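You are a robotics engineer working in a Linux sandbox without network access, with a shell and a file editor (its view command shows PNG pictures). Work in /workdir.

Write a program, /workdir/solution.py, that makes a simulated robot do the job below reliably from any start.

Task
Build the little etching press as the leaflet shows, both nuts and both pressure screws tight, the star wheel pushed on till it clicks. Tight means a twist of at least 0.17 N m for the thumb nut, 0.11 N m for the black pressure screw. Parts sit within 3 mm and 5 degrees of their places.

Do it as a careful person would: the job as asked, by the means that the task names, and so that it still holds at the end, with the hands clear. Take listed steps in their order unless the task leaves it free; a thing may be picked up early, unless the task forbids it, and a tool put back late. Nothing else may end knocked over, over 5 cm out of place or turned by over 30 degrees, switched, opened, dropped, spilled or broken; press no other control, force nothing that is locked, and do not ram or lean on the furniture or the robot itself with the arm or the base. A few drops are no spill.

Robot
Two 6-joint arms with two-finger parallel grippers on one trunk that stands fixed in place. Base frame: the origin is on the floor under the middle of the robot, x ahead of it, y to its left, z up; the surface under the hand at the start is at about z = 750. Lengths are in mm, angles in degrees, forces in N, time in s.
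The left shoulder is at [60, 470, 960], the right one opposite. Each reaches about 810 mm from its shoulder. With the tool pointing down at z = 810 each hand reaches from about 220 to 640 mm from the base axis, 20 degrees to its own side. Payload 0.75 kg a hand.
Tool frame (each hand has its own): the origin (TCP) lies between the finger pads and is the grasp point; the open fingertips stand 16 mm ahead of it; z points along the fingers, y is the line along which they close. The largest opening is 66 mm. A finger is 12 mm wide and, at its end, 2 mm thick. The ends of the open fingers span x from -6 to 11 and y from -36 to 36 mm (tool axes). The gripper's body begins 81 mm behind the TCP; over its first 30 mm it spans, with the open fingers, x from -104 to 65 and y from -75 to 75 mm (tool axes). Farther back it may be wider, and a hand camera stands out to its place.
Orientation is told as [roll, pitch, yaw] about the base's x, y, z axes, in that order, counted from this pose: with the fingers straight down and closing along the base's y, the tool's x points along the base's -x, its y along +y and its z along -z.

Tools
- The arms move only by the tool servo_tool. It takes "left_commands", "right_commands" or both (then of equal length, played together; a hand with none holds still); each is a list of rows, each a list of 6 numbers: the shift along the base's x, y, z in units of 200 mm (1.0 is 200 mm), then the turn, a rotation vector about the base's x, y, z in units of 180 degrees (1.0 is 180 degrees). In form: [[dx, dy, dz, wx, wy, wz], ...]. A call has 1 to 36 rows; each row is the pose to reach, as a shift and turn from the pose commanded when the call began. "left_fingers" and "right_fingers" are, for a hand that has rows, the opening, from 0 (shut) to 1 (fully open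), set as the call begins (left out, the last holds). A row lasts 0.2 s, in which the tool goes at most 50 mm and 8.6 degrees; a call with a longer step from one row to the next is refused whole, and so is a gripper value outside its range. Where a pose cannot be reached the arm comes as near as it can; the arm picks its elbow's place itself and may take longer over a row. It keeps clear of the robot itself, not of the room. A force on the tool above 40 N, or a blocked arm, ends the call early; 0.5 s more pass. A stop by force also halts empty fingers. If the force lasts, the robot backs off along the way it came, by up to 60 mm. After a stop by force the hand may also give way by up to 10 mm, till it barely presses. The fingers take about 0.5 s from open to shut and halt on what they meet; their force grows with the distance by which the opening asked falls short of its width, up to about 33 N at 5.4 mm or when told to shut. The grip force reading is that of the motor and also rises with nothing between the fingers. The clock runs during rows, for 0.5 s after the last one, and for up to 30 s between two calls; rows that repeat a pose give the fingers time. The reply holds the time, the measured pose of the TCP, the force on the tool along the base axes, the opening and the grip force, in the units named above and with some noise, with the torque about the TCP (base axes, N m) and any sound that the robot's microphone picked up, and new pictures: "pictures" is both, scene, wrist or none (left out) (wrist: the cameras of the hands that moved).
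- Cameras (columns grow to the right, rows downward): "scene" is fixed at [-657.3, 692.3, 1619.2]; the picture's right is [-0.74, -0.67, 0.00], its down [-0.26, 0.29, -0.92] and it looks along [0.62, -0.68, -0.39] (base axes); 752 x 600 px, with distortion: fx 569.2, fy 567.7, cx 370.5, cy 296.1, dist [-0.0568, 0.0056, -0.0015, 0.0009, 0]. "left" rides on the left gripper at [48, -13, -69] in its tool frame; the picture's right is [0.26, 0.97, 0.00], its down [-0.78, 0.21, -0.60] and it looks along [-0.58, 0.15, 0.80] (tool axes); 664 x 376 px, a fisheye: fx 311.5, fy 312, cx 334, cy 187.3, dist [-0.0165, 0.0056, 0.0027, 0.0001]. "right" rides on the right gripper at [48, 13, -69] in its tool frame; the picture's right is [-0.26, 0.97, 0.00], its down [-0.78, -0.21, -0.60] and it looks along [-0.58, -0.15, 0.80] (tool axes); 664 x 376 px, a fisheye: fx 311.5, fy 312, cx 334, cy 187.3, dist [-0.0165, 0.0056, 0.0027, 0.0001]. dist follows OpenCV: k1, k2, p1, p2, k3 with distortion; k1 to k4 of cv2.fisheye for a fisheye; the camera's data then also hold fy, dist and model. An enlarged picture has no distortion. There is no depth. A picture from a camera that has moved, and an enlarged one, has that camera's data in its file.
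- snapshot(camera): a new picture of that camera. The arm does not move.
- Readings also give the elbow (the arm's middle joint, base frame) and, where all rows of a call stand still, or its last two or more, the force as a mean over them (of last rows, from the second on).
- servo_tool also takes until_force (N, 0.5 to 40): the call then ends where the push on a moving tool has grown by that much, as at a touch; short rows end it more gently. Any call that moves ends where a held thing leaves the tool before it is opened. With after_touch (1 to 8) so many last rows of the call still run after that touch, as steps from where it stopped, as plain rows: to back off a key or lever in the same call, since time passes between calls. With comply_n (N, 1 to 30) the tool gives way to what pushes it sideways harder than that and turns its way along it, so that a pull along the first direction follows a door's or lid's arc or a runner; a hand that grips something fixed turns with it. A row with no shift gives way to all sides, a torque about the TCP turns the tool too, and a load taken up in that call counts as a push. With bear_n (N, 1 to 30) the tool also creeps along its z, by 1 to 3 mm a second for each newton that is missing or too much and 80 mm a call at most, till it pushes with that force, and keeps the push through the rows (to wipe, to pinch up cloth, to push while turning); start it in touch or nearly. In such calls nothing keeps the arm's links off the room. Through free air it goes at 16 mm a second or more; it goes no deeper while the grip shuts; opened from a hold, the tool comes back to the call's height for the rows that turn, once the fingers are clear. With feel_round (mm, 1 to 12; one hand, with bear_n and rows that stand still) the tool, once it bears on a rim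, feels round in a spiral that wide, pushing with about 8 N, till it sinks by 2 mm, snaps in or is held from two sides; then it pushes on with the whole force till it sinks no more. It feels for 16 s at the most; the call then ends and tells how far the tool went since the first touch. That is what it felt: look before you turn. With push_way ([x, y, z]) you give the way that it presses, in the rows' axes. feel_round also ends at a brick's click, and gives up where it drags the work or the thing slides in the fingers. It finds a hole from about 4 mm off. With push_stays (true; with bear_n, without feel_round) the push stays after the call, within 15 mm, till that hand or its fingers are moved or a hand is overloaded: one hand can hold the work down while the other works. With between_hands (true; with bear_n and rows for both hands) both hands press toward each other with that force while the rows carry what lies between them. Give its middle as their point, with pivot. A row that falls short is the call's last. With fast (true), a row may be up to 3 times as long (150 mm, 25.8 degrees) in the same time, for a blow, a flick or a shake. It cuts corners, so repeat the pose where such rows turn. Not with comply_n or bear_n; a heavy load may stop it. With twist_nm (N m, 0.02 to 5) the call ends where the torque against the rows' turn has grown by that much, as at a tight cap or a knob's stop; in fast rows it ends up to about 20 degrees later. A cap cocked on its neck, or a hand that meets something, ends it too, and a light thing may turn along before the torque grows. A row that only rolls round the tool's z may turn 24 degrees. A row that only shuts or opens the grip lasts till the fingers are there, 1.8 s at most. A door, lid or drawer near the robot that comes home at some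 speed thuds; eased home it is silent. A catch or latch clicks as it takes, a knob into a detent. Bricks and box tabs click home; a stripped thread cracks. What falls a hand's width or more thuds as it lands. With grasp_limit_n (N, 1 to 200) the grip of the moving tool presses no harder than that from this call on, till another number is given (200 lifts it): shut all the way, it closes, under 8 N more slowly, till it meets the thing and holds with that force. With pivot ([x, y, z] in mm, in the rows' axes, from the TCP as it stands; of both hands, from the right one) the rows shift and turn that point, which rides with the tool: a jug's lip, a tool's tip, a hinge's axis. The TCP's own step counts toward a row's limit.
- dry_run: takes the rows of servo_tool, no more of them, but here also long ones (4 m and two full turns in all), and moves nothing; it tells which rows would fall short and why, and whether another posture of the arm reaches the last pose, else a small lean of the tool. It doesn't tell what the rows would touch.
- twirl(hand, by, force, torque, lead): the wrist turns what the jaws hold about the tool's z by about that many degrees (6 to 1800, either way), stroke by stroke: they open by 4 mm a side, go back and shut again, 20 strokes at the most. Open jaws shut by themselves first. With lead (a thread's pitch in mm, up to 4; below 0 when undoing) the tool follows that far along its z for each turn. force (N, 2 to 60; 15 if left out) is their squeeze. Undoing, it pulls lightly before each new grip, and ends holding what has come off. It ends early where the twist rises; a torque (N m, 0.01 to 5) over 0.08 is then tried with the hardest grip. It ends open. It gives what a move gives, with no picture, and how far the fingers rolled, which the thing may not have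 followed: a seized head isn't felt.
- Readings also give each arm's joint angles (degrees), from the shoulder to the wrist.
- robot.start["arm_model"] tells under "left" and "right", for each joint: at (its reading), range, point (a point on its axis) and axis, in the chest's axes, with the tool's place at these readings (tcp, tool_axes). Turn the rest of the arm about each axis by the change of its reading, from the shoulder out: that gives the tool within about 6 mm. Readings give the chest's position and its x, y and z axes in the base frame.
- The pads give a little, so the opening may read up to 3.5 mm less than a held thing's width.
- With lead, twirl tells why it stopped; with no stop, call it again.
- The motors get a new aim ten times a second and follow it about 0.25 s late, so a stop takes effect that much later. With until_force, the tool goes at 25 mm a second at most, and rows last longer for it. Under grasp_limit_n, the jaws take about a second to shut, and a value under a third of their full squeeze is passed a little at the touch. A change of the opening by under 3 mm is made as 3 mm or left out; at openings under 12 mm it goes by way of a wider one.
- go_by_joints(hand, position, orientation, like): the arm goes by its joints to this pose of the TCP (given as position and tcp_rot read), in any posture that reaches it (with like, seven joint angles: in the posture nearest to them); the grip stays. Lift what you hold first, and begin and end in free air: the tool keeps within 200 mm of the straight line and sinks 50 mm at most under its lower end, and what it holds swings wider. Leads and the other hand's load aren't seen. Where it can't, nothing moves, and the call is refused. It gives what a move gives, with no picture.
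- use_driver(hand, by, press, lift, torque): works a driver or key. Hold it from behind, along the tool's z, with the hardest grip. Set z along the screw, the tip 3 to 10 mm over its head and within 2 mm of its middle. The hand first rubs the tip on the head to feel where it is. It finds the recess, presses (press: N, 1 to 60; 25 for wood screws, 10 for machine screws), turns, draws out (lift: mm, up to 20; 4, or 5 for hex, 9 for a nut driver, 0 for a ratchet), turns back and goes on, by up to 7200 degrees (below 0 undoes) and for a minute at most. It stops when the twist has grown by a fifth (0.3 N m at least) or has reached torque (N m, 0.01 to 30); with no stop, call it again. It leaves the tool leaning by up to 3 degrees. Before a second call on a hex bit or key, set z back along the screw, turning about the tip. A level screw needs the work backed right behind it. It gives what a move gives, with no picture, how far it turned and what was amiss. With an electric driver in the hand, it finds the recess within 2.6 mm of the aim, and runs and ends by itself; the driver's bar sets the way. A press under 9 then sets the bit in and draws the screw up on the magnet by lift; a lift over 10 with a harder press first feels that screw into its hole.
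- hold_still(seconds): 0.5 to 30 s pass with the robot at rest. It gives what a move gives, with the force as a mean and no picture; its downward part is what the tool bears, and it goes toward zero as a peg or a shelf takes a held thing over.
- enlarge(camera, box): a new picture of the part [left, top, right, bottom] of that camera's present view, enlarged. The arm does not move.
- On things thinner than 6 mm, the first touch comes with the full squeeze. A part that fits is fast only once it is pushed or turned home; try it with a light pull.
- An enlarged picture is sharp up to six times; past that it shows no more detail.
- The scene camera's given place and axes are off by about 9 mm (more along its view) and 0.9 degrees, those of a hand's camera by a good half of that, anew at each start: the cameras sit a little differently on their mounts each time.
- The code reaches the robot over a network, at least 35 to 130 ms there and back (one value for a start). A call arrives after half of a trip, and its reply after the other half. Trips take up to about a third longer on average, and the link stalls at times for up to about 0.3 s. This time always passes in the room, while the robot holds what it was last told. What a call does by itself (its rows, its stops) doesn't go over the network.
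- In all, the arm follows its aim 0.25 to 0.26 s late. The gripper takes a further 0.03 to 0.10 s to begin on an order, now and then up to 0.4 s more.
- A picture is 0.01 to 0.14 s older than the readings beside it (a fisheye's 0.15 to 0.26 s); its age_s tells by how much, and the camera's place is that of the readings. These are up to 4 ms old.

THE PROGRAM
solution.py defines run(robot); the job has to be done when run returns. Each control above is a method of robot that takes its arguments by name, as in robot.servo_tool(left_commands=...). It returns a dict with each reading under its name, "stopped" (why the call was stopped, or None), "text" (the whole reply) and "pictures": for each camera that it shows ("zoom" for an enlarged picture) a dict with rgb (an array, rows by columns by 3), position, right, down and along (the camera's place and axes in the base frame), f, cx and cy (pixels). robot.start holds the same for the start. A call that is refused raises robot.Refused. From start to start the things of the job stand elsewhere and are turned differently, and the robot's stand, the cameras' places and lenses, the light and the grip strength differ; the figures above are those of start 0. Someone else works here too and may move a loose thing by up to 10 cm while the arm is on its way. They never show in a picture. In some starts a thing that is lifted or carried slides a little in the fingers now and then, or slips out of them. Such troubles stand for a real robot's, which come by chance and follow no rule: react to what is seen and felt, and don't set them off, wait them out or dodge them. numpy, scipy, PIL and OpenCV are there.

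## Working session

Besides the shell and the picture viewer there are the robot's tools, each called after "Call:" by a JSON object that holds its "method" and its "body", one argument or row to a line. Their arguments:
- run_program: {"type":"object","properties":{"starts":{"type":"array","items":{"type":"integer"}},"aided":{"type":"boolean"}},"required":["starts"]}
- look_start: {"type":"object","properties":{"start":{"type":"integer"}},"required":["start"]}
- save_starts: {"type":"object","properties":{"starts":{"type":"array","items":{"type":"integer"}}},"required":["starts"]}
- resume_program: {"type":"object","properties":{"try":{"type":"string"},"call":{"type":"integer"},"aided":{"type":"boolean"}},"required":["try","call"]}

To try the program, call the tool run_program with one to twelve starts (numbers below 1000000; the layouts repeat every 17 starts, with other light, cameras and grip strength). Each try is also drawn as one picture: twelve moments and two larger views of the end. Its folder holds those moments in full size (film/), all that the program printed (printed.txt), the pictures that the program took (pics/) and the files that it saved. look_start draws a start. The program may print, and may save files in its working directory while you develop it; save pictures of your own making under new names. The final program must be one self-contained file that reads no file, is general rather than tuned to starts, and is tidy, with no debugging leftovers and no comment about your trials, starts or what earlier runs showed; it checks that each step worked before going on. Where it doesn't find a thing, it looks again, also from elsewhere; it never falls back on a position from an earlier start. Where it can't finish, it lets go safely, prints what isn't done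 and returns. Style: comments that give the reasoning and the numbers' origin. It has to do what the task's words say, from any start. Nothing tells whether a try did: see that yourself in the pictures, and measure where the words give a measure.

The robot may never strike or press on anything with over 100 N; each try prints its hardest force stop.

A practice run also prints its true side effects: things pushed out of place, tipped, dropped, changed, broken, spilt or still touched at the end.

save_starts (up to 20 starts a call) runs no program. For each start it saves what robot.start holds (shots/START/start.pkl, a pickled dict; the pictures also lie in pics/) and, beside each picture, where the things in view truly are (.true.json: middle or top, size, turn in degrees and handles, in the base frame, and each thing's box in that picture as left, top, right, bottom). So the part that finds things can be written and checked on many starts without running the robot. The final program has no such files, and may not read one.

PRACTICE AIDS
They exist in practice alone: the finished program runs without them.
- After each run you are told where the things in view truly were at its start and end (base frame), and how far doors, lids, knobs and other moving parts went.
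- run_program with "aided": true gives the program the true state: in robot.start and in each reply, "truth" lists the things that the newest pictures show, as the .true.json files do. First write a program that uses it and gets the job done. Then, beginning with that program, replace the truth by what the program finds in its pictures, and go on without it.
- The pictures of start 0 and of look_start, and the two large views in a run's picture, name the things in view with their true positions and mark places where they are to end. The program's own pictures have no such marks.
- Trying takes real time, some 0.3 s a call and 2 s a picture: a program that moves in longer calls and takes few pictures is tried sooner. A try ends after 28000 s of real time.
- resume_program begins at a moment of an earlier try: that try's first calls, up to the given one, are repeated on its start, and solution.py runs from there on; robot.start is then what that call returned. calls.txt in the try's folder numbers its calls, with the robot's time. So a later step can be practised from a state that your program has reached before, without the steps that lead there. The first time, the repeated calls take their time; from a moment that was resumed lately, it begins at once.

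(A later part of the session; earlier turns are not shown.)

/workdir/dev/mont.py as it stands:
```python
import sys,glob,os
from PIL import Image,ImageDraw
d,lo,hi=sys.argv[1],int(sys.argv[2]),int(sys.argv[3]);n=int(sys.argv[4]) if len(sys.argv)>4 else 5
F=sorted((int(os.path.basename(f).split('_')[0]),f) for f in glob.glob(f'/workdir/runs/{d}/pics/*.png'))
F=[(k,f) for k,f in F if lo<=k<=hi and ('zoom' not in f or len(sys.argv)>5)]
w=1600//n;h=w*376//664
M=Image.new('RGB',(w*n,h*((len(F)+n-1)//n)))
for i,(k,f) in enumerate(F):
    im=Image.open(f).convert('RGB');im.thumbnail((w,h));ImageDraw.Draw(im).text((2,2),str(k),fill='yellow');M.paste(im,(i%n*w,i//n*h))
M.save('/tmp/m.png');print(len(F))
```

Call:
{"method": "run_program", "body": {
  "starts": [216,217,218,219,220,221,222,223,224,225,226,227]
}}

```text
start 216: the program ran to its end; ended at 2488 s after 1331 calls; force stops 0; side effects: none; picture: runs/063_start216/film.png
truly, at the start (base frame, mm): short bearing block middle [259.0, 266.0, 766.0], turned -32.0 degrees; tall bearing block middle [383.0, -142.0, 773.0], turned -178.0 degrees; guide roller middle [380.0, 390.0, 775.0], turned -90.0 degrees; short bearing block middle [428.0, 503.0, 766.0], turned -149.0 degrees; tall bearing block middle [295.0, -17.0, 773.0], turned -90.0 degrees; guide roller middle [380.0, 455.0, 775.0], turned -90.0 degrees; lower roller middle [385.0, 300.0, 782.0], turned -90.0 degrees; long-shafted roller middle [384.0, -100.0, 782.0], turned -90.0 degrees; little press bed middle [510.0, 380.0, 773.0], turned -90.0 degrees; felt pad middle [285.0, 100.0, 772.0], turned -90.0 degrees; crosshead middle [400.0, -195.0, 773.0], turned -90.0 degrees; thumb nut middle [328.0, -267.0, 767.0], turned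 27.0 degrees; thumb nut middle [266.0, -276.0, 767.0], turned -47.0 degrees; black pressure screw middle [273.0, -169.0, 774.0], turned 42.0 degrees; black pressure screw middle [484.0, -282.0, 774.0], turned 42.0 degrees; little star wheel middle [512.0, -145.0, 778.0], turned -90.0 degrees
truly, at the end (base frame, mm): short bearing block middle [417.0, 100.0, 782.0], turned -90.0 degrees; tall bearing block middle [417.0, 100.0, 852.0], turned -90.0 degrees; guide roller middle [455.0, 28.0, 799.0], turned 90.0 degrees; tall bearing block middle [495.0, 100.0, 852.0], turned 90.0 degrees; guide roller middle [456.0, 172.0, 799.0], turned -90.0 degrees; lower roller middle [457.0, 100.0, 792.0], turned 90.0 degrees; long-shafted roller middle [447.0, 100.0, 835.0], turned -89.0 degrees; little press bed middle [456.0, 98.0, 811.0], turned 90.0 degrees; felt pad middle [457.0, 99.0, 818.0], turned 91.0 degrees; crosshead middle [456.0, 100.0, 873.0], turned -89.0 degrees; thumb nut middle [417.0, 121.0, 884.0], turned -153.0 degrees; thumb nut middle [495.0, 79.0, 884.0], turned 75.0 degrees; black pressure screw middle [495.0, 100.0, 891.0], turned -83.0 degrees; black pressure screw middle [417.0, 99.0, 891.0], turned -120.0 degrees; little star wheel middle [389.0, 99.0, 835.0], turned -89.0 degrees
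The press is built.

start 217: the program ran to its end; ended at 2575 s after 1450 calls; force stops 0; side effects: none; picture: runs/063_start217/film.png
truly, at the start (base frame, mm): short bearing block middle [356.0, 99.0, 766.0], turned -47.0 degrees; tall bearing block middle [355.0, -355.0, 759.0], turned -164.0 degrees; guide roller middle [380.0, 390.0, 775.0], turned -90.0 degrees; short bearing block middle [249.0, 331.0, 766.0], turned 11.0 degrees; tall bearing block middle [325.0, -216.0, 773.0], turned -71.0 degrees; guide roller middle [380.0, 455.0, 775.0], turned -90.0 degrees; lower roller middle [385.0, 300.0, 782.0], turned -90.0 degrees; long-shafted roller middle [384.0, -100.0, 782.0], turned -90.0 degrees; little press bed middle [510.0, 380.0, 773.0], turned -90.0 degrees; felt pad middle [285.0, 100.0, 772.0], turned -90.0 degrees; crosshead middle [400.0, -195.0, 773.0], turned -90.0 degrees; thumb nut middle [270.0, -239.0, 767.0], turned 82.0 degrees; thumb nut middle [276.0, -330.0, 759.0], turned 136.0 degrees; black pressure screw middle [301.0, -143.0, 774.0], turned -69.0 degrees; black pressure screw middle [506.0, -243.0, 774.0], turned 0.0 degrees; little star wheel middle [512.0, -145.0, 778.0], turned -90.0 degrees
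truly, at the end (base frame, mm): short bearing block middle [417.0, 99.0, 782.0], turned 90.0 degrees; tall bearing block middle [417.0, 99.0, 852.0], turned -90.0 degrees; guide roller middle [457.0, 171.0, 799.0], turned -90.0 degrees; guide roller middle [455.0, 27.0, 799.0], turned 90.0 degrees; lower roller middle [455.0, 99.0, 792.0], turned -90.0 degrees; long-shafted roller middle [447.0, 99.0, 835.0], turned -90.0 degrees; little press bed middle [456.0, 97.0, 811.0], turned 91.0 degrees; felt pad middle [456.0, 99.0, 818.0], turned 90.0 degrees; crosshead middle [457.0, 98.0, 873.0], turned 90.0 degrees; thumb nut middle [495.0, 78.0, 884.0], turned -37.0 degrees; thumb nut middle [417.0, 120.0, 884.0], turned -118.0 degrees; black pressure screw middle [496.0, 98.0, 891.0], turned -169.0 degrees; black pressure screw middle [418.0, 98.0, 891.0], turned -175.0 degrees; little star wheel middle [389.0, 99.0, 835.0], turned -89.0 degrees
The press is built.

start 218: the program ran to its end; ended at 2416 s after 1379 calls; force stops 0; side effects: none; picture: runs/063_start218/film.png
truly, at the start (base frame, mm): short bearing block middle [401.0, 184.0, 766.0], turned -138.0 degrees; tall bearing block middle [342.0, -93.0, 773.0], turned -32.0 degrees; guide roller middle [380.0, 340.0, 775.0], turned -90.0 degrees; short bearing block middle [242.0, 389.0, 766.0], turned 124.0 degrees; tall bearing block middle [505.0, -380.0, 763.0], turned -178.0 degrees; guide roller middle [380.0, 405.0, 775.0], turned -90.0 degrees; lower roller middle [385.0, 250.0, 782.0], turned -90.0 degrees; long-shafted roller middle [384.0, -150.0, 782.0], turned -90.0 degrees; little press bed middle [510.0, 330.0, 773.0], turned -90.0 degrees; felt pad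 middle [285.0, 50.0, 772.0], turned -90.0 degrees; crosshead middle [400.0, -245.0, 773.0], turned -90.0 degrees; thumb nut middle [321.0, -360.0, 767.0], turned 102.0 degrees; thumb nut middle [316.0, -270.0, 767.0], turned -114.0 degrees; black pressure screw middle [401.0, -494.0, 764.0], turned -89.0 degrees; black pressure screw middle [548.0, -322.0, 774.0], turned -115.0 degrees; little star wheel middle [580.0, -234.0, 776.0], turned -92.0 degrees
truly, at the end (base frame, mm): tall bearing block middle [496.0, 50.0, 852.0], turned -90.0 degrees; guide roller middle [458.0, 121.0, 799.0], turned -90.0 degrees; short bearing block middle [496.0, 50.0, 782.0], turned -90.0 degrees; tall bearing block middle [418.0, 50.0, 852.0], turned 90.0 degrees; lower roller middle [457.0, 49.0, 792.0], turned 90.0 degrees; long-shafted roller middle [448.0, 50.0, 835.0], turned -90.0 degrees; little press bed middle [457.0, 49.0, 811.0], turned 91.0 degrees; felt pad middle [458.0, 51.0, 818.0], turned 91.0 degrees; crosshead middle [456.0, 50.0, 873.0], turned -90.0 degrees; thumb nut middle [496.0, 29.0, 884.0], turned -17.0 degrees; thumb nut middle [418.0, 70.0, 884.0], turned 132.0 degrees; black pressure screw middle [495.0, 50.0, 891.0], turned -61.0 degrees; black pressure screw middle [417.0, 49.0, 891.0], turned -137.0 degrees; little star wheel middle [389.0, 50.0, 835.0], turned -89.0 degrees; blue t-shirt middle [442.0, 841.0, 760.0], its own corners (two of the hem, then the upper outer ends) [[242.0, 992.0, 752.0], [265.0, 680.0, 752.0], [555.0, 629.0, 754.0], [539.0, 1014.0, 751.0]], the middle of its top edge [550.0, 841.0, 752.0], 56% lying open
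The press is built.

start 219: the program ran to its end; ended at 2518 s after 1414 calls; force stops 0; side effects: none; picture: runs/063_start219/film.png
truly, at the start (base frame, mm): short bearing block middle [389.0, 239.0, 766.0], turned 1.0 degrees; tall bearing block middle [320.0, -311.0, 773.0], turned 104.0 degrees; guide roller middle [380.0, 390.0, 775.0], turned -90.0 degrees; short bearing block middle [266.0, 384.0, 766.0], turned -52.0 degrees; tall bearing block middle [363.0, 40.0, 773.0], turned 10.0 degrees; guide roller middle [380.0, 455.0, 775.0], turned -90.0 degrees; lower roller middle [385.0, 300.0, 782.0], turned -90.0 degrees; long-shafted roller middle [384.0, -100.0, 782.0], turned -90.0 degrees; little press bed middle [510.0, 380.0, 773.0], turned -90.0 degrees; felt pad middle [285.0, 100.0, 772.0], turned -90.0 degrees; crosshead middle [400.0, -195.0, 773.0], turned -90.0 degrees; thumb nut middle [423.0, -264.0, 767.0], turned -116.0 degrees; thumb nut middle [245.0, -167.0, 767.0], turned 97.0 degrees; black pressure screw middle [314.0, -263.0, 774.0], turned -56.0 degrees; black pressure screw middle [489.0, -57.0, 774.0], turned 18.0 degrees; little star wheel middle [566.0, -259.0, 778.0], turned -107.0 degrees
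truly, at the end (base frame, mm): tall bearing block middle [418.0, 100.0, 852.0], turned 90.0 degrees; guide roller middle [456.0, 28.0, 799.0], turned 90.0 degrees; short bearing block middle [417.0, 100.0, 782.0], turned -90.0 degrees; tall bearing block middle [496.0, 100.0, 852.0], turned -90.0 degrees; guide roller middle [456.0, 172.0, 799.0], turned -90.0 degrees; lower roller middle [456.0, 100.0, 792.0], turned 90.0 degrees; long-shafted roller middle [447.0, 100.0, 835.0], turned -90.0 degrees; little press bed middle [456.0, 101.0, 811.0], turned 90.0 degrees; felt pad middle [457.0, 102.0, 818.0], turned 91.0 degrees; crosshead middle [456.0, 101.0, 873.0], turned -90.0 degrees; thumb nut middle [418.0, 121.0, 884.0], turned -17.0 degrees; thumb nut middle [496.0, 79.0, 884.0], turned 94.0 degrees; black pressure screw middle [417.0, 101.0, 891.0], turned -86.0 degrees; black pressure screw middle [495.0, 101.0, 891.0], turned -110.0 degrees; little star wheel middle [389.0, 100.0, 835.0], turned 90.0 degrees; blue t-shirt middle [442.0, 891.0, 760.0], its own corners (two of the hem, then the upper outer ends) [[242.0, 1042.0, 752.0], [265.0, 730.0, 752.0], [555.0, 679.0, 754.0], [540.0, 1064.0, 751.0]], the middle of its top edge [550.0, 891.0, 752.0], 56% lying open
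The press is built.

start 220: the program ran to its end; ended at 3089 s after 1879 calls; force stops 0; side effects: none; picture: runs/063_start220/film.png
truly, at the start (base frame, mm): short bearing block middle [346.0, 129.0, 766.0], turned 123.0 degrees; tall bearing block middle [428.0, -400.0, 773.0], turned -147.0 degrees; guide roller middle [480.0, 290.0, 775.0], turned -90.0 degrees; short bearing block middle [361.0, 351.0, 766.0], turned -114.0 degrees; tall bearing block middle [347.0, -415.0, 772.0], turned 87.0 degrees; guide roller middle [480.0, 355.0, 775.0], turned -90.0 degrees; lower roller middle [485.0, 200.0, 782.0], turned -90.0 degrees; long-shafted roller middle [485.0, -200.0, 782.0], turned -90.0 degrees; little press bed middle [610.0, 280.0, 773.0], turned -90.0 degrees; felt pad middle [385.0, 0.0, 772.0], turned -90.0 degrees; crosshead middle [500.0, -295.0, 773.0], turned -90.0 degrees; thumb nut middle [374.0, -272.0, 767.0], turned -117.0 degrees; thumb nut middle [613.0, -430.0, 759.0], turned 102.0 degrees; black pressure screw middle [345.0, -316.0, 774.0], turned 83.0 degrees; black pressure screw middle [576.0, -362.0, 774.0], turned 32.0 degrees; little star wheel middle [666.0, -335.0, 778.0], turned 89.0 degrees
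truly, at the end (base frame, mm): guide roller middle [560.0, -71.0, 799.0], turned -90.0 degrees; short bearing block middle [520.0, 2.0, 782.0], turned 90.0 degrees; tall bearing block middle [520.0, 2.0, 852.0], turned -90.0 degrees; guide roller middle [561.0, 74.0, 799.0], turned -90.0 degrees; lower roller middle [558.0, 1.0, 792.0], turned -90.0 degrees; long-shafted roller middle [549.0, 2.0, 835.0], turned -90.0 degrees; little press bed middle [559.0, 2.0, 811.0], turned -90.0 degrees; felt pad middle [560.0, 1.0, 818.0], turned -91.0 degrees; crosshead middle [559.0, 0.0, 873.0], turned -90.0 degrees; thumb nut middle [598.0, -20.0, 884.0], turned -34.0 degrees; thumb nut middle [520.0, 22.0, 884.0], turned 109.0 degrees; black pressure screw middle [598.0, 0.0, 891.0], turned -95.0 degrees; black pressure screw middle [520.0, 1.0, 891.0], turned 168.0 degrees; little star wheel middle [490.0, 2.0, 835.0], turned -90.0 degrees; blue t-shirt middle [542.0, 791.0, 760.0], its own corners (two of the hem, then the upper outer ends) [[342.0, 942.0, 752.0], [365.0, 630.0, 752.0], [654.0, 579.0, 754.0], [639.0, 964.0, 751.0]], the middle of its top edge [650.0, 792.0, 752.0], 56% lying open
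The press is built.

start 221: the program ran to its end; ended at 2590 s after 1514 calls; force stops 0; side effects: none; picture: runs/063_start221/film.png
truly, at the start (base frame, mm): short bearing block middle [449.0, 49.0, 766.0], turned -59.0 degrees; tall bearing block middle [352.0, 3.0, 773.0], turned 55.0 degrees; guide roller middle [480.0, 190.0, 775.0], turned -90.0 degrees; short bearing block middle [378.0, 246.0, 766.0], turned 168.0 degrees; tall bearing block middle [437.0, -532.0, 763.0], turned 170.0 degrees; guide roller middle [480.0, 255.0, 775.0], turned -90.0 degrees; lower roller middle [485.0, 100.0, 782.0], turned -90.0 degrees; long-shafted roller middle [484.0, -300.0, 782.0], turned -90.0 degrees; little press bed middle [610.0, 180.0, 773.0], turned -90.0 degrees; felt pad middle [385.0, -100.0, 772.0], turned -90.0 degrees; crosshead middle [500.0, -395.0, 773.0], turned -90.0 degrees; thumb nut middle [363.0, -420.0, 767.0], turned 47.0 degrees; thumb nut middle [365.0, -319.0, 767.0], turned 104.0 degrees; black pressure screw middle [417.0, -415.0, 774.0], turned 58.0 degrees; black pressure screw middle [594.0, -508.0, 774.0], turned 44.0 degrees; little star wheel middle [612.0, -345.0, 778.0], turned -90.0 degrees
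truly, at the end (base frame, mm): short bearing block middle [518.0, -99.0, 782.0], turned 90.0 degrees; tall bearing block middle [518.0, -99.0, 852.0], turned 90.0 degrees; guide roller middle [555.0, -27.0, 799.0], turned -90.0 degrees; guide roller middle [556.0, -171.0, 799.0], turned -90.0 degrees; lower roller middle [556.0, -99.0, 792.0], turned -90.0 degrees; long-shafted roller middle [548.0, -99.0, 835.0], turned -90.0 degrees; little press bed middle [556.0, -98.0, 811.0], turned -90.0 degrees; felt pad middle [557.0, -99.0, 818.0], turned -91.0 degrees; crosshead middle [556.0, -100.0, 873.0], turned 90.0 degrees; thumb nut middle [518.0, -78.0, 884.0], turned 89.0 degrees; thumb nut middle [596.0, -120.0, 884.0], turned 117.0 degrees; black pressure screw middle [595.0, -100.0, 891.0], turned -113.0 degrees; black pressure screw middle [517.0, -100.0, 891.0], turned -75.0 degrees; little star wheel middle [489.0, -99.0, 835.0], turned 90.0 degrees; blue t-shirt middle [542.0, 691.0, 760.0], its own corners (two of the hem, then the upper outer ends) [[342.0, 841.0, 752.0], [365.0, 530.0, 752.0], [655.0, 479.0, 754.0], [639.0, 864.0, 751.0]], the middle of its top edge [650.0, 691.0, 752.0], 56% lying open
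The press is built.

start 222: the program ran to its end; ended at 2898 s after 1717 calls; force stops 0; side effects: none; picture: runs/063_start222/film.png
truly, at the start (base frame, mm): short bearing block middle [370.0, 195.0, 766.0], turned -117.0 degrees; tall bearing block middle [418.0, -37.0, 773.0], turned -103.0 degrees; guide roller middle [480.0, 340.0, 775.0], turned -90.0 degrees; short bearing block middle [549.0, 464.0, 766.0], turned -176.0 degrees; tall bearing block middle [404.0, -283.0, 773.0], turned -76.0 degrees; guide roller middle [480.0, 405.0, 775.0], turned -90.0 degrees; lower roller middle [485.0, 250.0, 782.0], turned -90.0 degrees; long-shafted roller middle [485.0, -150.0, 782.0], turned -90.0 degrees; little press bed middle [610.0, 330.0, 773.0], turned -90.0 degrees; felt pad middle [385.0, 50.0, 772.0], turned -90.0 degrees; crosshead middle [500.0, -245.0, 773.0], turned -90.0 degrees; thumb nut middle [442.0, 46.0, 767.0], turned 15.0 degrees; thumb nut middle [353.0, -42.0, 767.0], turned -89.0 degrees; black pressure screw middle [383.0, -128.0, 774.0], turned -119.0 degrees; black pressure screw middle [670.0, -283.0, 774.0], turned 73.0 degrees; little star wheel middle [612.0, -195.0, 778.0], turned -90.0 degrees
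truly, at the end (base frame, mm): short bearing block middle [596.0, 49.0, 782.0], turned 90.0 degrees; tall bearing block middle [596.0, 49.0, 852.0], turned 90.0 degrees; short bearing block middle [518.0, 49.0, 782.0], turned -91.0 degrees; tall bearing block middle [518.0, 50.0, 852.0], turned -90.0 degrees; guide roller middle [557.0, 121.0, 799.0], turned -90.0 degrees; lower roller middle [558.0, 49.0, 792.0], turned 90.0 degrees; long-shafted roller middle [548.0, 50.0, 835.0], turned -91.0 degrees; little press bed middle [556.0, 49.0, 811.0], turned -91.0 degrees; felt pad middle [558.0, 49.0, 818.0], turned -90.0 degrees; crosshead middle [557.0, 49.0, 873.0], turned 91.0 degrees; thumb nut middle [596.0, 28.0, 884.0], turned -23.0 degrees; thumb nut middle [518.0, 70.0, 884.0], turned 18.0 degrees; black pressure screw middle [518.0, 49.0, 891.0], turned -106.0 degrees; black pressure screw middle [596.0, 50.0, 891.0], turned -122.0 degrees; little star wheel middle [490.0, 50.0, 835.0], turned 89.0 degrees
The press is built.

start 223: the program ran to its end; ended at 2300 s after 1259 calls; force stops 0; side effects: none; picture: runs/063_start223/film.png
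truly, at the start (base frame, mm): short bearing block middle [323.0, 189.0, 766.0], turned -3.0 degrees; tall bearing block middle [245.0, -200.0, 773.0], turned 62.0 degrees; guide roller middle [380.0, 390.0, 775.0], turned -90.0 degrees; short bearing block middle [294.0, 376.0, 766.0], turned 104.0 degrees; tall bearing block middle [265.0, 14.0, 773.0], turned 177.0 degrees; guide roller middle [380.0, 455.0, 775.0], turned -90.0 degrees; lower roller middle [385.0, 300.0, 782.0], turned -90.0 degrees; long-shafted roller middle [384.0, -100.0, 782.0], turned -90.0 degrees; little press bed middle [510.0, 380.0, 773.0], turned -90.0 degrees; felt pad middle [285.0, 100.0, 772.0], turned -90.0 degrees; crosshead middle [400.0, -195.0, 773.0], turned -90.0 degrees; thumb nut middle [250.0, -266.0, 767.0], turned -4.0 degrees; thumb nut middle [294.0, -56.0, 767.0], turned 1.0 degrees; black pressure screw middle [334.0, -253.0, 774.0], turned 146.0 degrees; black pressure screw middle [503.0, -316.0, 774.0], turned -135.0 degrees; little star wheel middle [583.0, -173.0, 771.0], turned 0.0 degrees
truly, at the end (base frame, mm): tall bearing block middle [418.0, 99.0, 852.0], turned -90.0 degrees; tall bearing block middle [495.0, 99.0, 852.0], turned -90.0 degrees; guide roller middle [457.0, 171.0, 799.0], turned -90.0 degrees; lower roller middle [455.0, 100.0, 792.0], turned 90.0 degrees; long-shafted roller middle [447.0, 99.0, 835.0], turned -90.0 degrees; little press bed middle [455.0, 99.0, 811.0], turned -90.0 degrees; felt pad middle [456.0, 100.0, 818.0], turned 90.0 degrees; crosshead middle [456.0, 100.0, 873.0], turned -90.0 degrees; thumb nut middle [417.0, 121.0, 884.0], turned 143.0 degrees; thumb nut middle [495.0, 79.0, 884.0], turned -9.0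 degrees; black pressure screw middle [495.0, 100.0, 891.0], turned -99.0 degrees; black pressure screw middle [417.0, 100.0, 891.0], turned -171.0 degrees; little star wheel middle [389.0, 99.0, 835.0], turned -90.0 degrees
The press is built.

start 224: the program ran to its end; ended at 2482 s after 1328 calls; force stops 0; side effects: none; picture: runs/063_start224/film.png
truly, at the start (base frame, mm): short bearing block middle [386.0, 51.0, 766.0], turned -38.0 degrees; tall bearing block middle [402.0, -533.0, 763.0], turned -4.0 degrees; guide roller middle [380.0, 190.0, 775.0], turned -90.0 degrees; short bearing block middle [303.0, 241.0, 766.0], turned 135.0 degrees; tall bearing block middle [262.0, -461.0, 773.0], turned -70.0 degrees; guide roller middle [380.0, 255.0, 775.0], turned -90.0 degrees; lower roller middle [385.0, 100.0, 782.0], turned -90.0 degrees; long-shafted roller middle [384.0, -300.0, 782.0], turned -90.0 degrees; little press bed middle [510.0, 180.0, 773.0], turned -90.0 degrees; felt pad middle [285.0, -100.0, 772.0], turned -90.0 degrees; crosshead middle [400.0, -395.0, 773.0], turned -90.0 degrees; thumb nut middle [242.0, -226.0, 767.0], turned 60.0 degrees; thumb nut middle [291.0, -191.0, 767.0], turned -103.0 degrees; black pressure screw middle [413.0, -487.0, 775.0], turned 117.0 degrees; black pressure screw middle [536.0, -251.0, 775.0], turned -16.0 degrees; little star wheel middle [583.0, -412.0, 771.0], turned 7.0 degrees
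truly, at the end (base frame, mm): guide roller middle [456.0, -173.0, 799.0], turned 90.0 degrees; short bearing block middle [417.0, -100.0, 782.0], turned -90.0 degrees; tall bearing block middle [417.0, -100.0, 852.0], turned -90.0 degrees; guide roller middle [457.0, -29.0, 799.0], turned -90.0 degrees; lower roller middle [456.0, -100.0, 792.0], turned 90.0 degrees; little press bed middle [456.0, -100.0, 811.0], turned -90.0 degrees; felt pad middle [457.0, -100.0, 818.0], turned 90.0 degrees; crosshead middle [456.0, -101.0, 873.0], turned -90.0 degrees; thumb nut middle [417.0, -79.0, 884.0], turned 46.0 degrees; thumb nut middle [495.0, -121.0, 884.0], turned -126.0 degrees; black pressure screw middle [495.0, -101.0, 891.0], turned 146.0 degrees; black pressure screw middle [417.0, -101.0, 891.0], turned -87.0 degrees; little star wheel middle [388.0, -101.0, 835.0], turned 90.0 degrees; blue t-shirt middle [442.0, 691.0, 760.0], its own corners (two of the hem, then the upper outer ends) [[242.0, 842.0, 752.0], [265.0, 530.0, 752.0], [555.0, 479.0, 754.0], [539.0, 864.0, 751.0]], the middle of its top edge [550.0, 691.0, 752.0], 56% lying open
The press is built.

start 225: the program ran to its end; ended at 2268 s after 1280 calls; force stops 0; side effects: none; picture: runs/063_start225/film.png
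truly, at the start (base frame, mm): short bearing block middle [316.0, -9.0, 766.0], turned 178.0 degrees; tall bearing block middle [307.0, -431.0, 773.0], turned 57.0 degrees; guide roller middle [430.0, 140.0, 775.0], turned -90.0 degrees; short bearing block middle [418.0, 288.0, 756.0], turned 82.0 degrees; tall bearing block middle [404.0, -174.0, 773.0], turned 118.0 degrees; guide roller middle [430.0, 205.0, 775.0], turned -90.0 degrees; lower roller middle [435.0, 50.0, 782.0], turned -90.0 degrees; long-shafted roller middle [435.0, -350.0, 782.0], turned -90.0 degrees; little press bed middle [560.0, 130.0, 773.0], turned -90.0 degrees; felt pad middle [335.0, -150.0, 772.0], turned -90.0 degrees; crosshead middle [450.0, -445.0, 773.0], turned -90.0 degrees; thumb nut middle [383.0, -278.0, 767.0], turned 75.0 degrees; thumb nut middle [306.0, -507.0, 767.0], turned -109.0 degrees; black pressure screw middle [277.0, -574.0, 764.0], turned -144.0 degrees; black pressure screw middle [482.0, -561.0, 766.0], turned -158.0 degrees; little star wheel middle [562.0, -395.0, 778.0], turned -90.0 degrees
truly, at the end (base frame, mm): tall bearing block middle [545.0, -149.0, 852.0], turned -90.0 degrees; guide roller middle [508.0, -221.0, 799.0], turned 90.0 degrees; short bearing block middle [467.0, -149.0, 782.0], turned -90.0 degrees; tall bearing block middle [467.0, -150.0, 852.0], turned -90.0 degrees; lower roller middle [507.0, -149.0, 792.0], turned -90.0 degrees; long-shafted roller middle [496.0, -150.0, 835.0], turned -90.0 degrees; little press bed middle [506.0, -149.0, 811.0], turned -89.0 degrees; felt pad middle [507.0, -150.0, 818.0], turned -89.0 degrees; crosshead middle [507.0, -149.0, 873.0], turned -90.0 degrees; thumb nut middle [468.0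, -129.0, 884.0], turned 61.0 degrees; thumb nut middle [546.0, -170.0, 884.0], turned 30.0 degrees; black pressure screw middle [546.0, -149.0, 891.0], turned 0.0 degrees; black pressure screw middle [468.0, -149.0, 891.0], turned -165.0 degrees; little star wheel middle [438.0, -150.0, 835.0], turned -89.0 degrees; blue t-shirt middle [492.0, 641.0, 760.0], its own corners (two of the hem, then the upper outer ends) [[292.0, 792.0, 752.0], [315.0, 480.0, 752.0], [604.0, 429.0, 754.0], [589.0, 814.0, 751.0]], the middle of its top edge [600.0, 642.0, 752.0], 56% lying open
The press is built.

start 226: the program ran to its end; ended at 891 s after 604 calls; force stops 0; side effects: none; picture: runs/063_start226/film.png
truly, at the start (base frame, mm): short bearing block middle [343.0, 143.0, 766.0], turned -9.0 degrees; tall bearing block middle [366.0, -443.0, 759.0], turned 39.0 degrees; guide roller middle [480.0, 290.0, 775.0], turned -90.0 degrees; short bearing block middle [371.0, 341.0, 766.0], turned -78.0 degrees; tall bearing block middle [469.0, -155.0, 773.0], turned 23.0 degrees; guide roller middle [480.0, 355.0, 775.0], turned -90.0 degrees; lower roller middle [485.0, 200.0, 782.0], turned -90.0 degrees; long-shafted roller middle [485.0, -200.0, 782.0], turned -90.0 degrees; little press bed middle [610.0, 280.0, 773.0], turned -90.0 degrees; felt pad middle [385.0, 0.0, 772.0], turned -90.0 degrees; crosshead middle [500.0, -295.0, 773.0], turned -90.0 degrees; thumb nut middle [458.0, -397.0, 767.0], turned 167.0 degrees; thumb nut middle [441.0, -110.0, 767.0], turned 156.0 degrees; black pressure screw middle [626.0, -423.0, 774.0], turned -124.0 degrees; black pressure screw middle [576.0, -150.0, 774.0], turned -91.0 degrees;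 little star wheel middle [632.0, -332.0, 778.0], turned -178.0 degrees
truly, at the end (base frame, mm): short bearing block middle [594.0, 0.0, 782.0], turned 90.0 degrees; tall bearing block middle [366.0, -443.0, 759.0], turned 39.0 degrees; guide roller middle [557.0, -73.0, 799.0], turned -90.0 degrees; short bearing block middle [516.0, 0.0, 782.0], turned 90.0 degrees; tall bearing block middle [469.0, -155.0, 773.0], turned 23.0 degrees; guide roller middle [556.0, 71.0, 799.0], turned -90.0 degrees; lower roller middle [553.0, 0.0, 792.0], turned 90.0 degrees; long-shafted roller middle [485.0, -200.0, 782.0], turned -90.0 degrees; little press bed middle [610.0, 280.0, 773.0], turned -90.0 degrees; felt pad middle [385.0, 0.0, 772.0], turned -90.0 degrees; crosshead middle [500.0, -295.0, 773.0], turned -90.0 degrees; thumb nut middle [458.0, -397.0, 767.0], turned 167.0 degrees; thumb nut middle [441.0, -110.0, 767.0], turned 156.0 degrees; black pressure screw middle [370.0, -132.0, 774.0], turned -150.0 degrees; black pressure screw middle [578.0, -150.0, 775.0], turned -2.0 degrees; little star wheel middle [632.0, -332.0, 778.0], turned -178.0 degrees
Stopped, as the bed is not in place. Not done: bed, felt, long-shafted roller, far tall block, near tall block, crosshead, far thumb nut, near thumb nut, look at bed and felt, far pressure screw, near pressure screw, star wheel, last look at bed and felt

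start 227: the program ran to its end; ended at 2210 s after 1228 calls; force stops 0; side effects: none; picture: runs/063_start227/film.png
truly, at the start (base frame, mm): short bearing block middle [392.0, 25.0, 766.0], turned 6.0 degrees; tall bearing block middle [298.0, -453.0, 773.0], turned 166.0 degrees; guide roller middle [380.0, 190.0, 775.0], turned -90.0 degrees; short bearing block middle [258.0, 254.0, 766.0], turned -108.0 degrees; tall bearing block middle [244.0, -510.0, 773.0], turned -144.0 degrees; guide roller middle [380.0, 255.0, 775.0], turned -90.0 degrees; lower roller middle [385.0, 100.0, 782.0], turned -90.0 degrees; long-shafted roller middle [384.0, -300.0, 782.0], turned -90.0 degrees; little press bed middle [510.0, 180.0, 773.0], turned -90.0 degrees; felt pad middle [285.0, -100.0, 772.0], turned -90.0 degrees; crosshead middle [400.0, -395.0, 773.0], turned -90.0 degrees; thumb nut middle [309.0, -367.0, 767.0], turned -70.0 degrees; thumb nut middle [360.0, -174.0, 767.0], turned 144.0 degrees; black pressure screw middle [381.0, -225.0, 774.0], turned -99.0 degrees; black pressure screw middle [532.0, -493.0, 774.0], turned -54.0 degrees; little star wheel middle [515.0, -271.0, 778.0], turned 87.0 degrees
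truly, at the end (base frame, mm): short bearing block middle [495.0, -101.0, 782.0], turned 90.0 degrees; tall bearing block middle [417.0, -101.0, 852.0], turned 90.0 degrees; guide roller middle [455.0, -173.0, 799.0], turned -90.0 degrees; tall bearing block middle [495.0, -101.0, 852.0], turned 90.0 degrees; guide roller middle [455.0, -29.0, 799.0], turned -90.0 degrees; lower roller middle [456.0, -101.0, 792.0], turned -90.0 degrees; long-shafted roller middle [446.0, -101.0, 835.0], turned -90.0 degrees; little press bed middle [455.0, -99.0, 811.0], turned -90.0 degrees; felt pad middle [456.0, -101.0, 818.0], turned 90.0 degrees; crosshead middle [456.0, -101.0, 873.0], turned 90.0 degrees; thumb nut middle [417.0, -80.0, 884.0], turned -99.0 degrees; thumb nut middle [495.0, -122.0, 884.0], turned 129.0 degrees; black pressure screw middle [417.0, -101.0, 891.0], turned 172.0 degrees; black pressure screw middle [495.0, -100.0, 891.0], turned 151.0 degrees; little star wheel middle [387.0, -101.0, 835.0], turned -90.0 degrees; blue t-shirt middle [442.0, 691.0, 760.0], its own corners (two of the hem, then the upper outer ends) [[242.0, 842.0, 752.0], [265.0, 530.0, 752.0], [555.0, 479.0, 754.0], [539.0, 864.0, 751.0]], the middle of its top edge [550.0, 691.0, 752.0], 56% lying open
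The press is built.
```

```bash
cd /workdir; ls runs/063_start226/pics/*.png | awk -F/ '{print $4}' | sort -n | tail -60 | tr '\n' ' '; echo; tail -130 runs/063_start226/calls.txt | awk '{printf "%s:%s:%s ",$1,$2,substr($4,1,3)}'; python dev/mont.py 063_start226 560 700 6
```

```text
515_zoom.png 518_left.png 519_zoom.png 522_left.png 523_zoom.png 526_left.png 529_left.png 530_zoom.png 533_left.png 534_zoom.png 537_left.png 540_left.png 543_left.png 549_right.png 550_zoom.png 553_right.png 556_right.png 557_zoom.png 560_right.png 563_right.png 566_right.png 569_right.png 570_zoom.png 571_zoom.png 574_right.png 575_zoom.png 578_right.png 582_right.png 585_right.png 588_right.png 591_right.png 594_right.png 597_right.png 602_left.png 603_zoom.png 604_zoom.png 607_left.png 608_zoom.png 611_left.png 613_zoom.png 616_left.png 617_zoom.png 620_left.png 621_zoom.png 624_left.png 625_zoom.png 628_left.png 629_zoom.png 632_left.png 633_zoom.png 636_left.png 637_zoom.png 640_left.png 641_zoom.png 644_left.png 645_zoom.png 648_left.png 649_zoom.png 653_left.png 654_zoom.png 
475:719.9:enl 476:721.3:dry 477:723.5:ser 478:723.7:sna 479:724.2:dry 480:726.8:ser 481:727.0:sna 482:727.3:enl 483:728.6:dry 484:731.3:ser 485:731.4:sna 486:731.7:enl 487:732.8:dry 488:735.6:ser 489:735.8:sna 490:736.1:dry 491:738.8:ser 492:738.9:sna 493:739.4:dry 494:741.8:ser 495:742.0:sna 496:742.4:dry 497:747.3:ser 498:747.5:dry 499:752.4:ser 500:752.5:sna 501:752.9:enl 502:755.4:dry 503:757.8:ser 504:758.0:sna 505:758.5:dry 506:761.4:ser 507:761.5:sna 508:761.8:enl 509:764.4:dry 510:767.2:ser 511:767.4:sna 512:767.9:dry 513:771.0:ser 514:771.1:sna 515:771.7:dry 516:774.3:ser 517:774.5:sna 518:775.0:dry 519:777.6:ser 520:778.0:sna 521:778.3:enl 522:780.0:enl 523:782.2:dry 524:784.9:ser 525:785.0:sna 526:785.3:enl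 527:787.7:dry 528:790.7:ser 529:790.9:sna 530:791.5:dry 531:794.2:ser 532:794.3:sna 533:794.9:dry 534:797.6:ser 535:797.7:sna 536:798.2:dry 537:802.5:ser 538:802.6:sna 539:803.2:dry 540:805.8:ser 541:806.0:sna 542:806.6:dry 543:809.2:ser 544:809.4:sna 545:810.1:dry 546:812.8:ser 547:812.9:sna 548:813.5:dry 549:819.2:ser 550:819.4:dry 551:824.1:ser 552:824.2:sna 553:824.5:enl 554:826.5:enl 555:828.3:dry 556:830.9:ser 557:831.1:sna 558:831.4:enl 559:833.5:dry 560:836.0:ser 561:836.1:sna 562:836.5:enl 563:838.9:dry 564:841.3:ser 565:841.5:sna 566:841.8:enl 567:843.6:dry 568:845.8:ser 569:846.0:sna 570:846.3:enl 571:848.4:dry 572:850.7:ser 573:850.8:sna 574:851.2:enl 575:853.4:dry 576:855.7:ser 577:855.8:sna 578:856.2:enl 579:858.2:dry 580:860.5:ser 581:860.6:sna 582:861.0:enl 583:862.9:dry 584:865.2:ser 585:865.3:sna 586:865.7:enl 587:868.0:dry 588:870.1:ser 589:870.2:sna 590:870.6:enl 591:872.6:dry 592:874.9:ser 593:875.0:sna 594:875.4:enl 595:877.0:dry 596:879.0:ser 597:879.1:sna 598:879.5:enl 599:881.6:dry 600:883.8:ser 601:884.0:sna 602:884.3:enl 603:886.3:dry 604:890.6:ser 25
```

View /tmp/m.png

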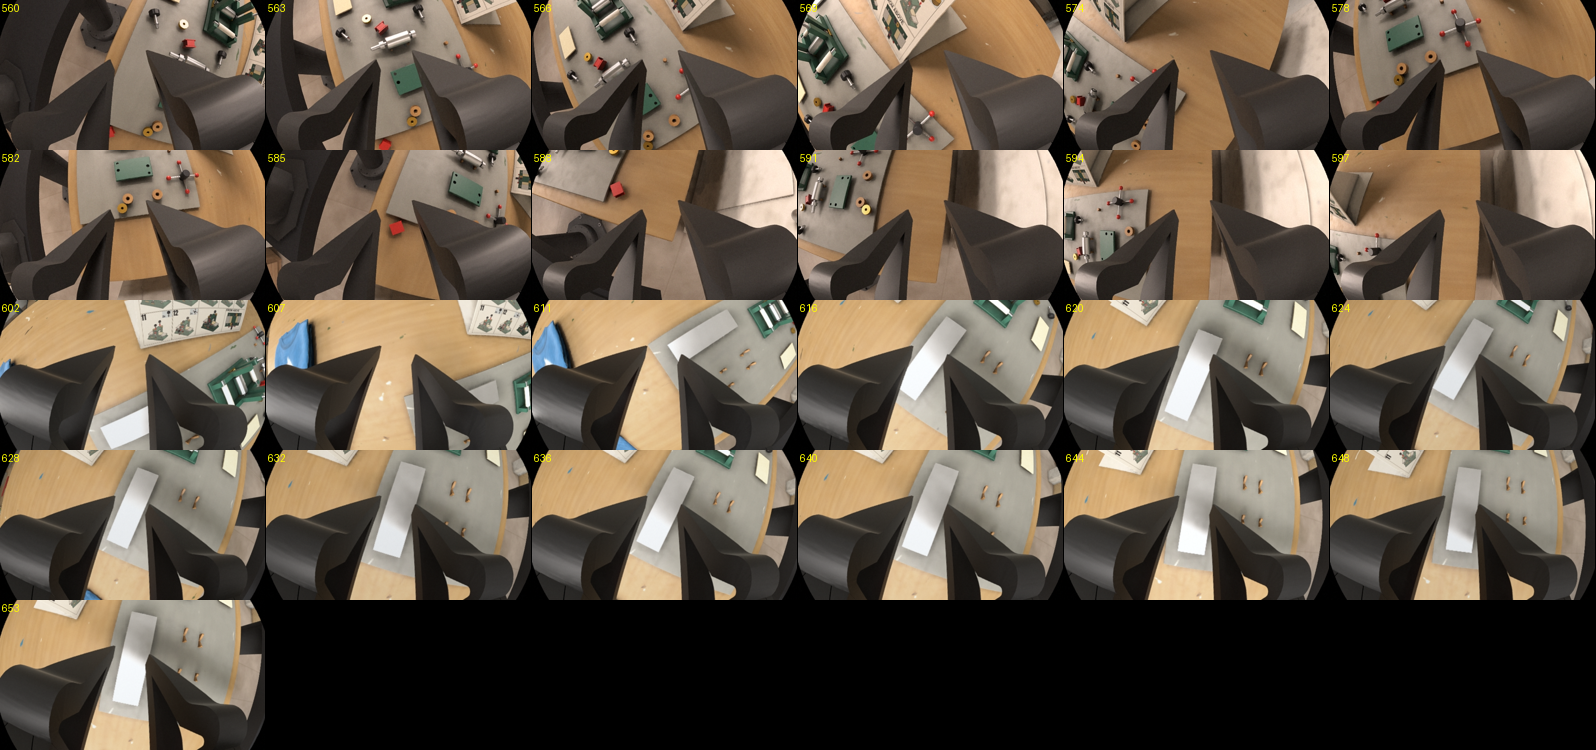

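```bash
cd /workdir; ls runs | tail -20; wc -l src/*.py solution.py; cat src/70_plan.py
```

```text
058_start212
058_start213
058_start214
058_start215
059_start157
060_start131
061_start131
062_start157
063_start216
063_start217
063_start218
063_start219
063_start220
063_start221
063_start222
063_start223
063_start224
063_start225
063_start226
063_start227
    14 src/00_doc.py
    11 src/05_dev.py
   191 src/10_geometry.py
   245 src/20_pictures.py
   239 src/30_models.py
   287 src/40_arm.py
   174 src/50_site.py
    84 src/55_bearings.py
   297 src/60_search.py
   152 src/70_plan.py
   343 src/80_handling.py
   132 src/85_threads.py
   169 src/87_star.py
   219 src/90_job.py
  2507 solution.py
  5064 total


# ---------------------------------------------------------------------------------------------
# Choosing arm and grip. Where no single grip serves both to take a part and to seat it, the part
# is put down on the way, turned over or nearer to the other arm, and taken anew.
# ---------------------------------------------------------------------------------------------
BACK = 30.      # the open hand comes and goes along its own axis from this far
SPARE = 10.     # and opens this much wider than the part
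LEG = 5.        # the cost of one more putting down and taking up, in the units of strain()


class Places:
    """Poses at which a part may be taken or let go, with a cost for each. It comes and goes along
    `way`, and is free of everything `entry` mm out. For a seat, `home` is where it is to end, `within`
    so many mm and degrees; it may take a `push` (N) to get there."""

    def __init__(self, poses, entry=12., costs=0., way=Z, home=None, within=(2.6, 4), push=0):
        self.poses, self.way, self.home, self.within, self.push = np.reshape(poses, (-1, 4, 4)), way, home, within, push
        self.out = np.outer(np.broadcast_to(entry, len(self.poses)) + 14, way)
        self.costs = np.broadcast_to(costs, len(self.poses))

    def on(self, T):
        """These seats, with the frame at T."""
        return Places(T @ self.poses, length(self.out) - 14, self.costs, T[:3, :3] @ self.way, T @ self.home,
                      self.within, self.push)


def rate(bench, arm, site, alike, places, grips, widths, graze=0):
    """By place and grip (a tool pose in the part's axes): the cost, and the tool's pose. The weights are
    a matter of judgement: a cost of 1 is a lean of 60 degrees, or a joint near its end. As a last
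    resort the hand may use up `graze` mm of its margins."""
    tools = places.poses[:, None, None] @ alike @ grips[:, None]
    lean, tilt = angle(tools[..., :3, 2], -Z), abs(angle(tools[..., :3, 1], Z) - 90)
    cost = (lean / 60) ** 2 + (tilt / (25 if places.home is None else 45)) ** 2 + places.costs[:, None, None]
    cost += np.maximum(0, -tools[..., 2, 0]) ** 2       # a camera under the hand sees little of the place
    index = np.argwhere((lean < 88) & (tilt < 58))
    i, j, k = index.T
    T, sums = tools[i, j, k], cost[i, j, k]
    q = arm.joints(T)
    sums += strain(q)
    if places.push:     # the posture that gives way least can push hardest
        sums += .35 * length((forward(q + arm.yielding(q, -places.push * places.way)) - forward(q))[:, :3, 3])
    for out, back in ((1, 0), (.5, 0), (0, BACK)):
        ok = np.isfinite(sums)
        other = arm.joints(pose(out * places.out[i[ok]]) @ T[ok] @ pose(-back * Z))
        sums[ok] += np.where(abs(other - q[ok]).max(-1) < 70, .3 * strain(other), np.inf)
    for width in np.unique(widths):
        for back, spare in ((0, SPARE), (0, 0), (8, SPARE), (18, SPARE), (BACK, SPARE)):
            ok = np.isfinite(sums) & (widths[j] == width)
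            room = site.room(arm, T[ok] @ pose(-back * Z), min(width + spare, OPEN), least=-graze)
            sums[ok] += np.where(room > -graze, .3 * (room < 1.5) + 20 * (room <= 0), np.inf)
    for culprit, failed in bench.failures:
        if culprit is arm:
            apart = length(T[:, :3, 3] - failed[:3, 3]) / 40 + length(T[:, :3, :3] - failed[:3, :3]).sum(-1)
            sums += 4 * np.exp(-apart ** 2)
    cost[:] = np.inf
    cost[i, j, k] = sums
    i, j = np.indices(cost.shape[:2])
    return cost.min(2), tools[i, j, cost.argmin(2)]


def free_poses(site, kind, middle):
    """Poses in which the part could be put down on the board: for each way of lying some roomy spots,
    those near the middle between the arms first."""
    to_things = cv2.distanceTransform((site.heights <= BOARD_TOP).astype(np.uint8), cv2.DIST_L2, 3)
    to_edge = cv2.distanceTransform((site.heights > TABLE_TOP).astype(np.uint8), cv2.DIST_L2, 3)
    gaps = np.minimum(np.minimum(to_things, 3 * to_edge - 10), 45)
    spots, poses = np.array(grid(range(*BOARD[:2], 10), range(*BOARD[2:], 10), [BOARD_TOP])), []
    for T in kind.lying(30 if kind.shape.radius < 50 else 15, steady=True):
        outline = at(T, kind.shape.sketch(at(inv(T), 500 * Z))[0])[:, :2]
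        P = spots[:, None, :2] + np.vstack([outline, outline[::2] / 2]) - site.CORNER
        room = gaps[tuple(P.astype(int).T)].min(0)
        merit = np.where(room > 9, room - length(spots - middle) / 12, -np.inf)
        for _ in range(9):
            if np.isfinite(merit.max()):
                poses.append(pose(spots[merit.argmax()]) @ T)
                merit[length(spots - poses[-1][:3, 3]) < 70] = -np.inf
    return poses


class Plan:
    """The cheapest way for a part to one of the seats, with at most two stops; without seats, to any stop."""

    def __init__(self, bench, part, seats, shelves=()):
        self.bench, self.part, self.site = bench, part, bench.site(part)
        self.seats, self.shelves, self.stops = seats, shelves, None
        if seats:
            self.finish = np.vstack([self.table(seat.on(bench.frame)) for seat in seats]).min(0)
        else:
            self.add_stops()

    def table(self, places, graze=0):
        """The costs by place, arm and grip."""
        kind = self.part.kind
        return np.stack([rate(self.bench, arm, self.site, kind.alike, places, kind.grips, kind.widths, graze)[0]
                         for arm in self.bench.arms], 1) + kind.risks

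    def add_stops(self):
        """Works out what the rest of the way costs from each stop, and by each arm and grip."""
        kind = self.part.kind
        middle = sum(arm.told_foot[:3, 3] for arm in self.bench.arms) / 2 * [0, 1, 0] - 100 * X
        poses = free_poses(self.site, kind, middle)
        # A round part on its side may roll away: a roller far, a nut or screw in a small circle.
        rolls = [kind.round * (abs(T[2, 2]) < .5) * ((5 if kind.raised else 1.5) + 2 * near_edge(T[:3, 3], 50))
                 for T in poses]
        rolls += [0] * len(self.shelves)
        poses, rest = np.array([*poses, *self.shelves]), np.array(rolls)
        tables = np.vstack([self.table(Places(some)) for some in np.array_split(poses, len(poses) // 40 + 1)])
        if not self.seats:
            self.finish = (tables + rest[:, None, None]).min(0)
        self.onward = self.finish
        for _ in range(2 if self.seats else 0):
            rest = LEG + np.array(rolls) + (tables + self.onward).min((1, 2))
            self.onward = np.minimum(self.finish, (tables + rest[:, None, None]).min(0))
        self.stops = Places(poses, costs=np.minimum(rest, 99))      # a useless stop still frees the hand

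    def taking(self):
        """The cost, the arm to take the part with, the tool's pose in the part's axes, the width there."""
        kind, here = self.part.kind, Places(self.part.T, self.part.entry)
        graze = 3 * (kind in self.bench.tumbled | self.bench.cramped)
        first = self.table(here, graze)[0]
        costs = first + self.finish
        if self.seats and not costs.min() < first.min() + self.finish.min() + LEG:
            self.add_stops()
            costs = first + self.onward
        note('plan', kind.name, self.part.middle(), 'take', first.min(1), 'finish', self.finish.min(1), 'direct', (first + self.finish).min(1), 'best', costs.min(1))  # DEV
        i, j = np.unravel_index(costs.argmin(), costs.shape)
        arm = self.bench.arms[i]
        tool = rate(self.bench, arm, self.site, kind.alike, here, kind.grips[[j]], kind.widths[[j]], graze)[1][0, 0]
        return costs.min(), arm, inv(self.part.T) @ tool, kind.widths[j]

    def putting(self, arm):
        """Where to put the part, as it really sits in the hand: the places, which of them, the tool's pose."""
        part = self.part

        def best(places):
            grips, widths = inv(part.grip)[None], np.r_[part.width]
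            costs, tools = rate(self.bench, arm, self.site, part.kind.alike, places, grips, widths)
            return costs.min(), places, costs.argmin(), tools[costs.argmin(), 0]

        self.site = self.bench.site(part)
        options = [best(seat.on(self.bench.frame)) for seat in self.seats]
        if self.stops is None and all(option[0] >= self.finish.min() + 2 * LEG for option in options):
            self.add_stops()
        for fall in (0, 3, 7, 12) if self.stops else ():       # a part that has swung may have to fall the last bit
            if not fall or all(np.isinf(option[0]) for option in options):
                options.append(best(Places(pose(fall * Z) @ self.stops.poses, costs=self.stops.costs)))
        cost, places, i, tool = min(options, key=lambda option: option[0])
        note('put', [round(float(o[0]), 1) for o in options], places.home is not None, places.poses[i][:3, 3], 'lean', angle(tool[:3, 2], -Z))  # DEV
        if not np.isfinite(cost):
            raise Trouble(f'there is no place for the {part.kind.name} as it is held')
        return places, i, tool
```

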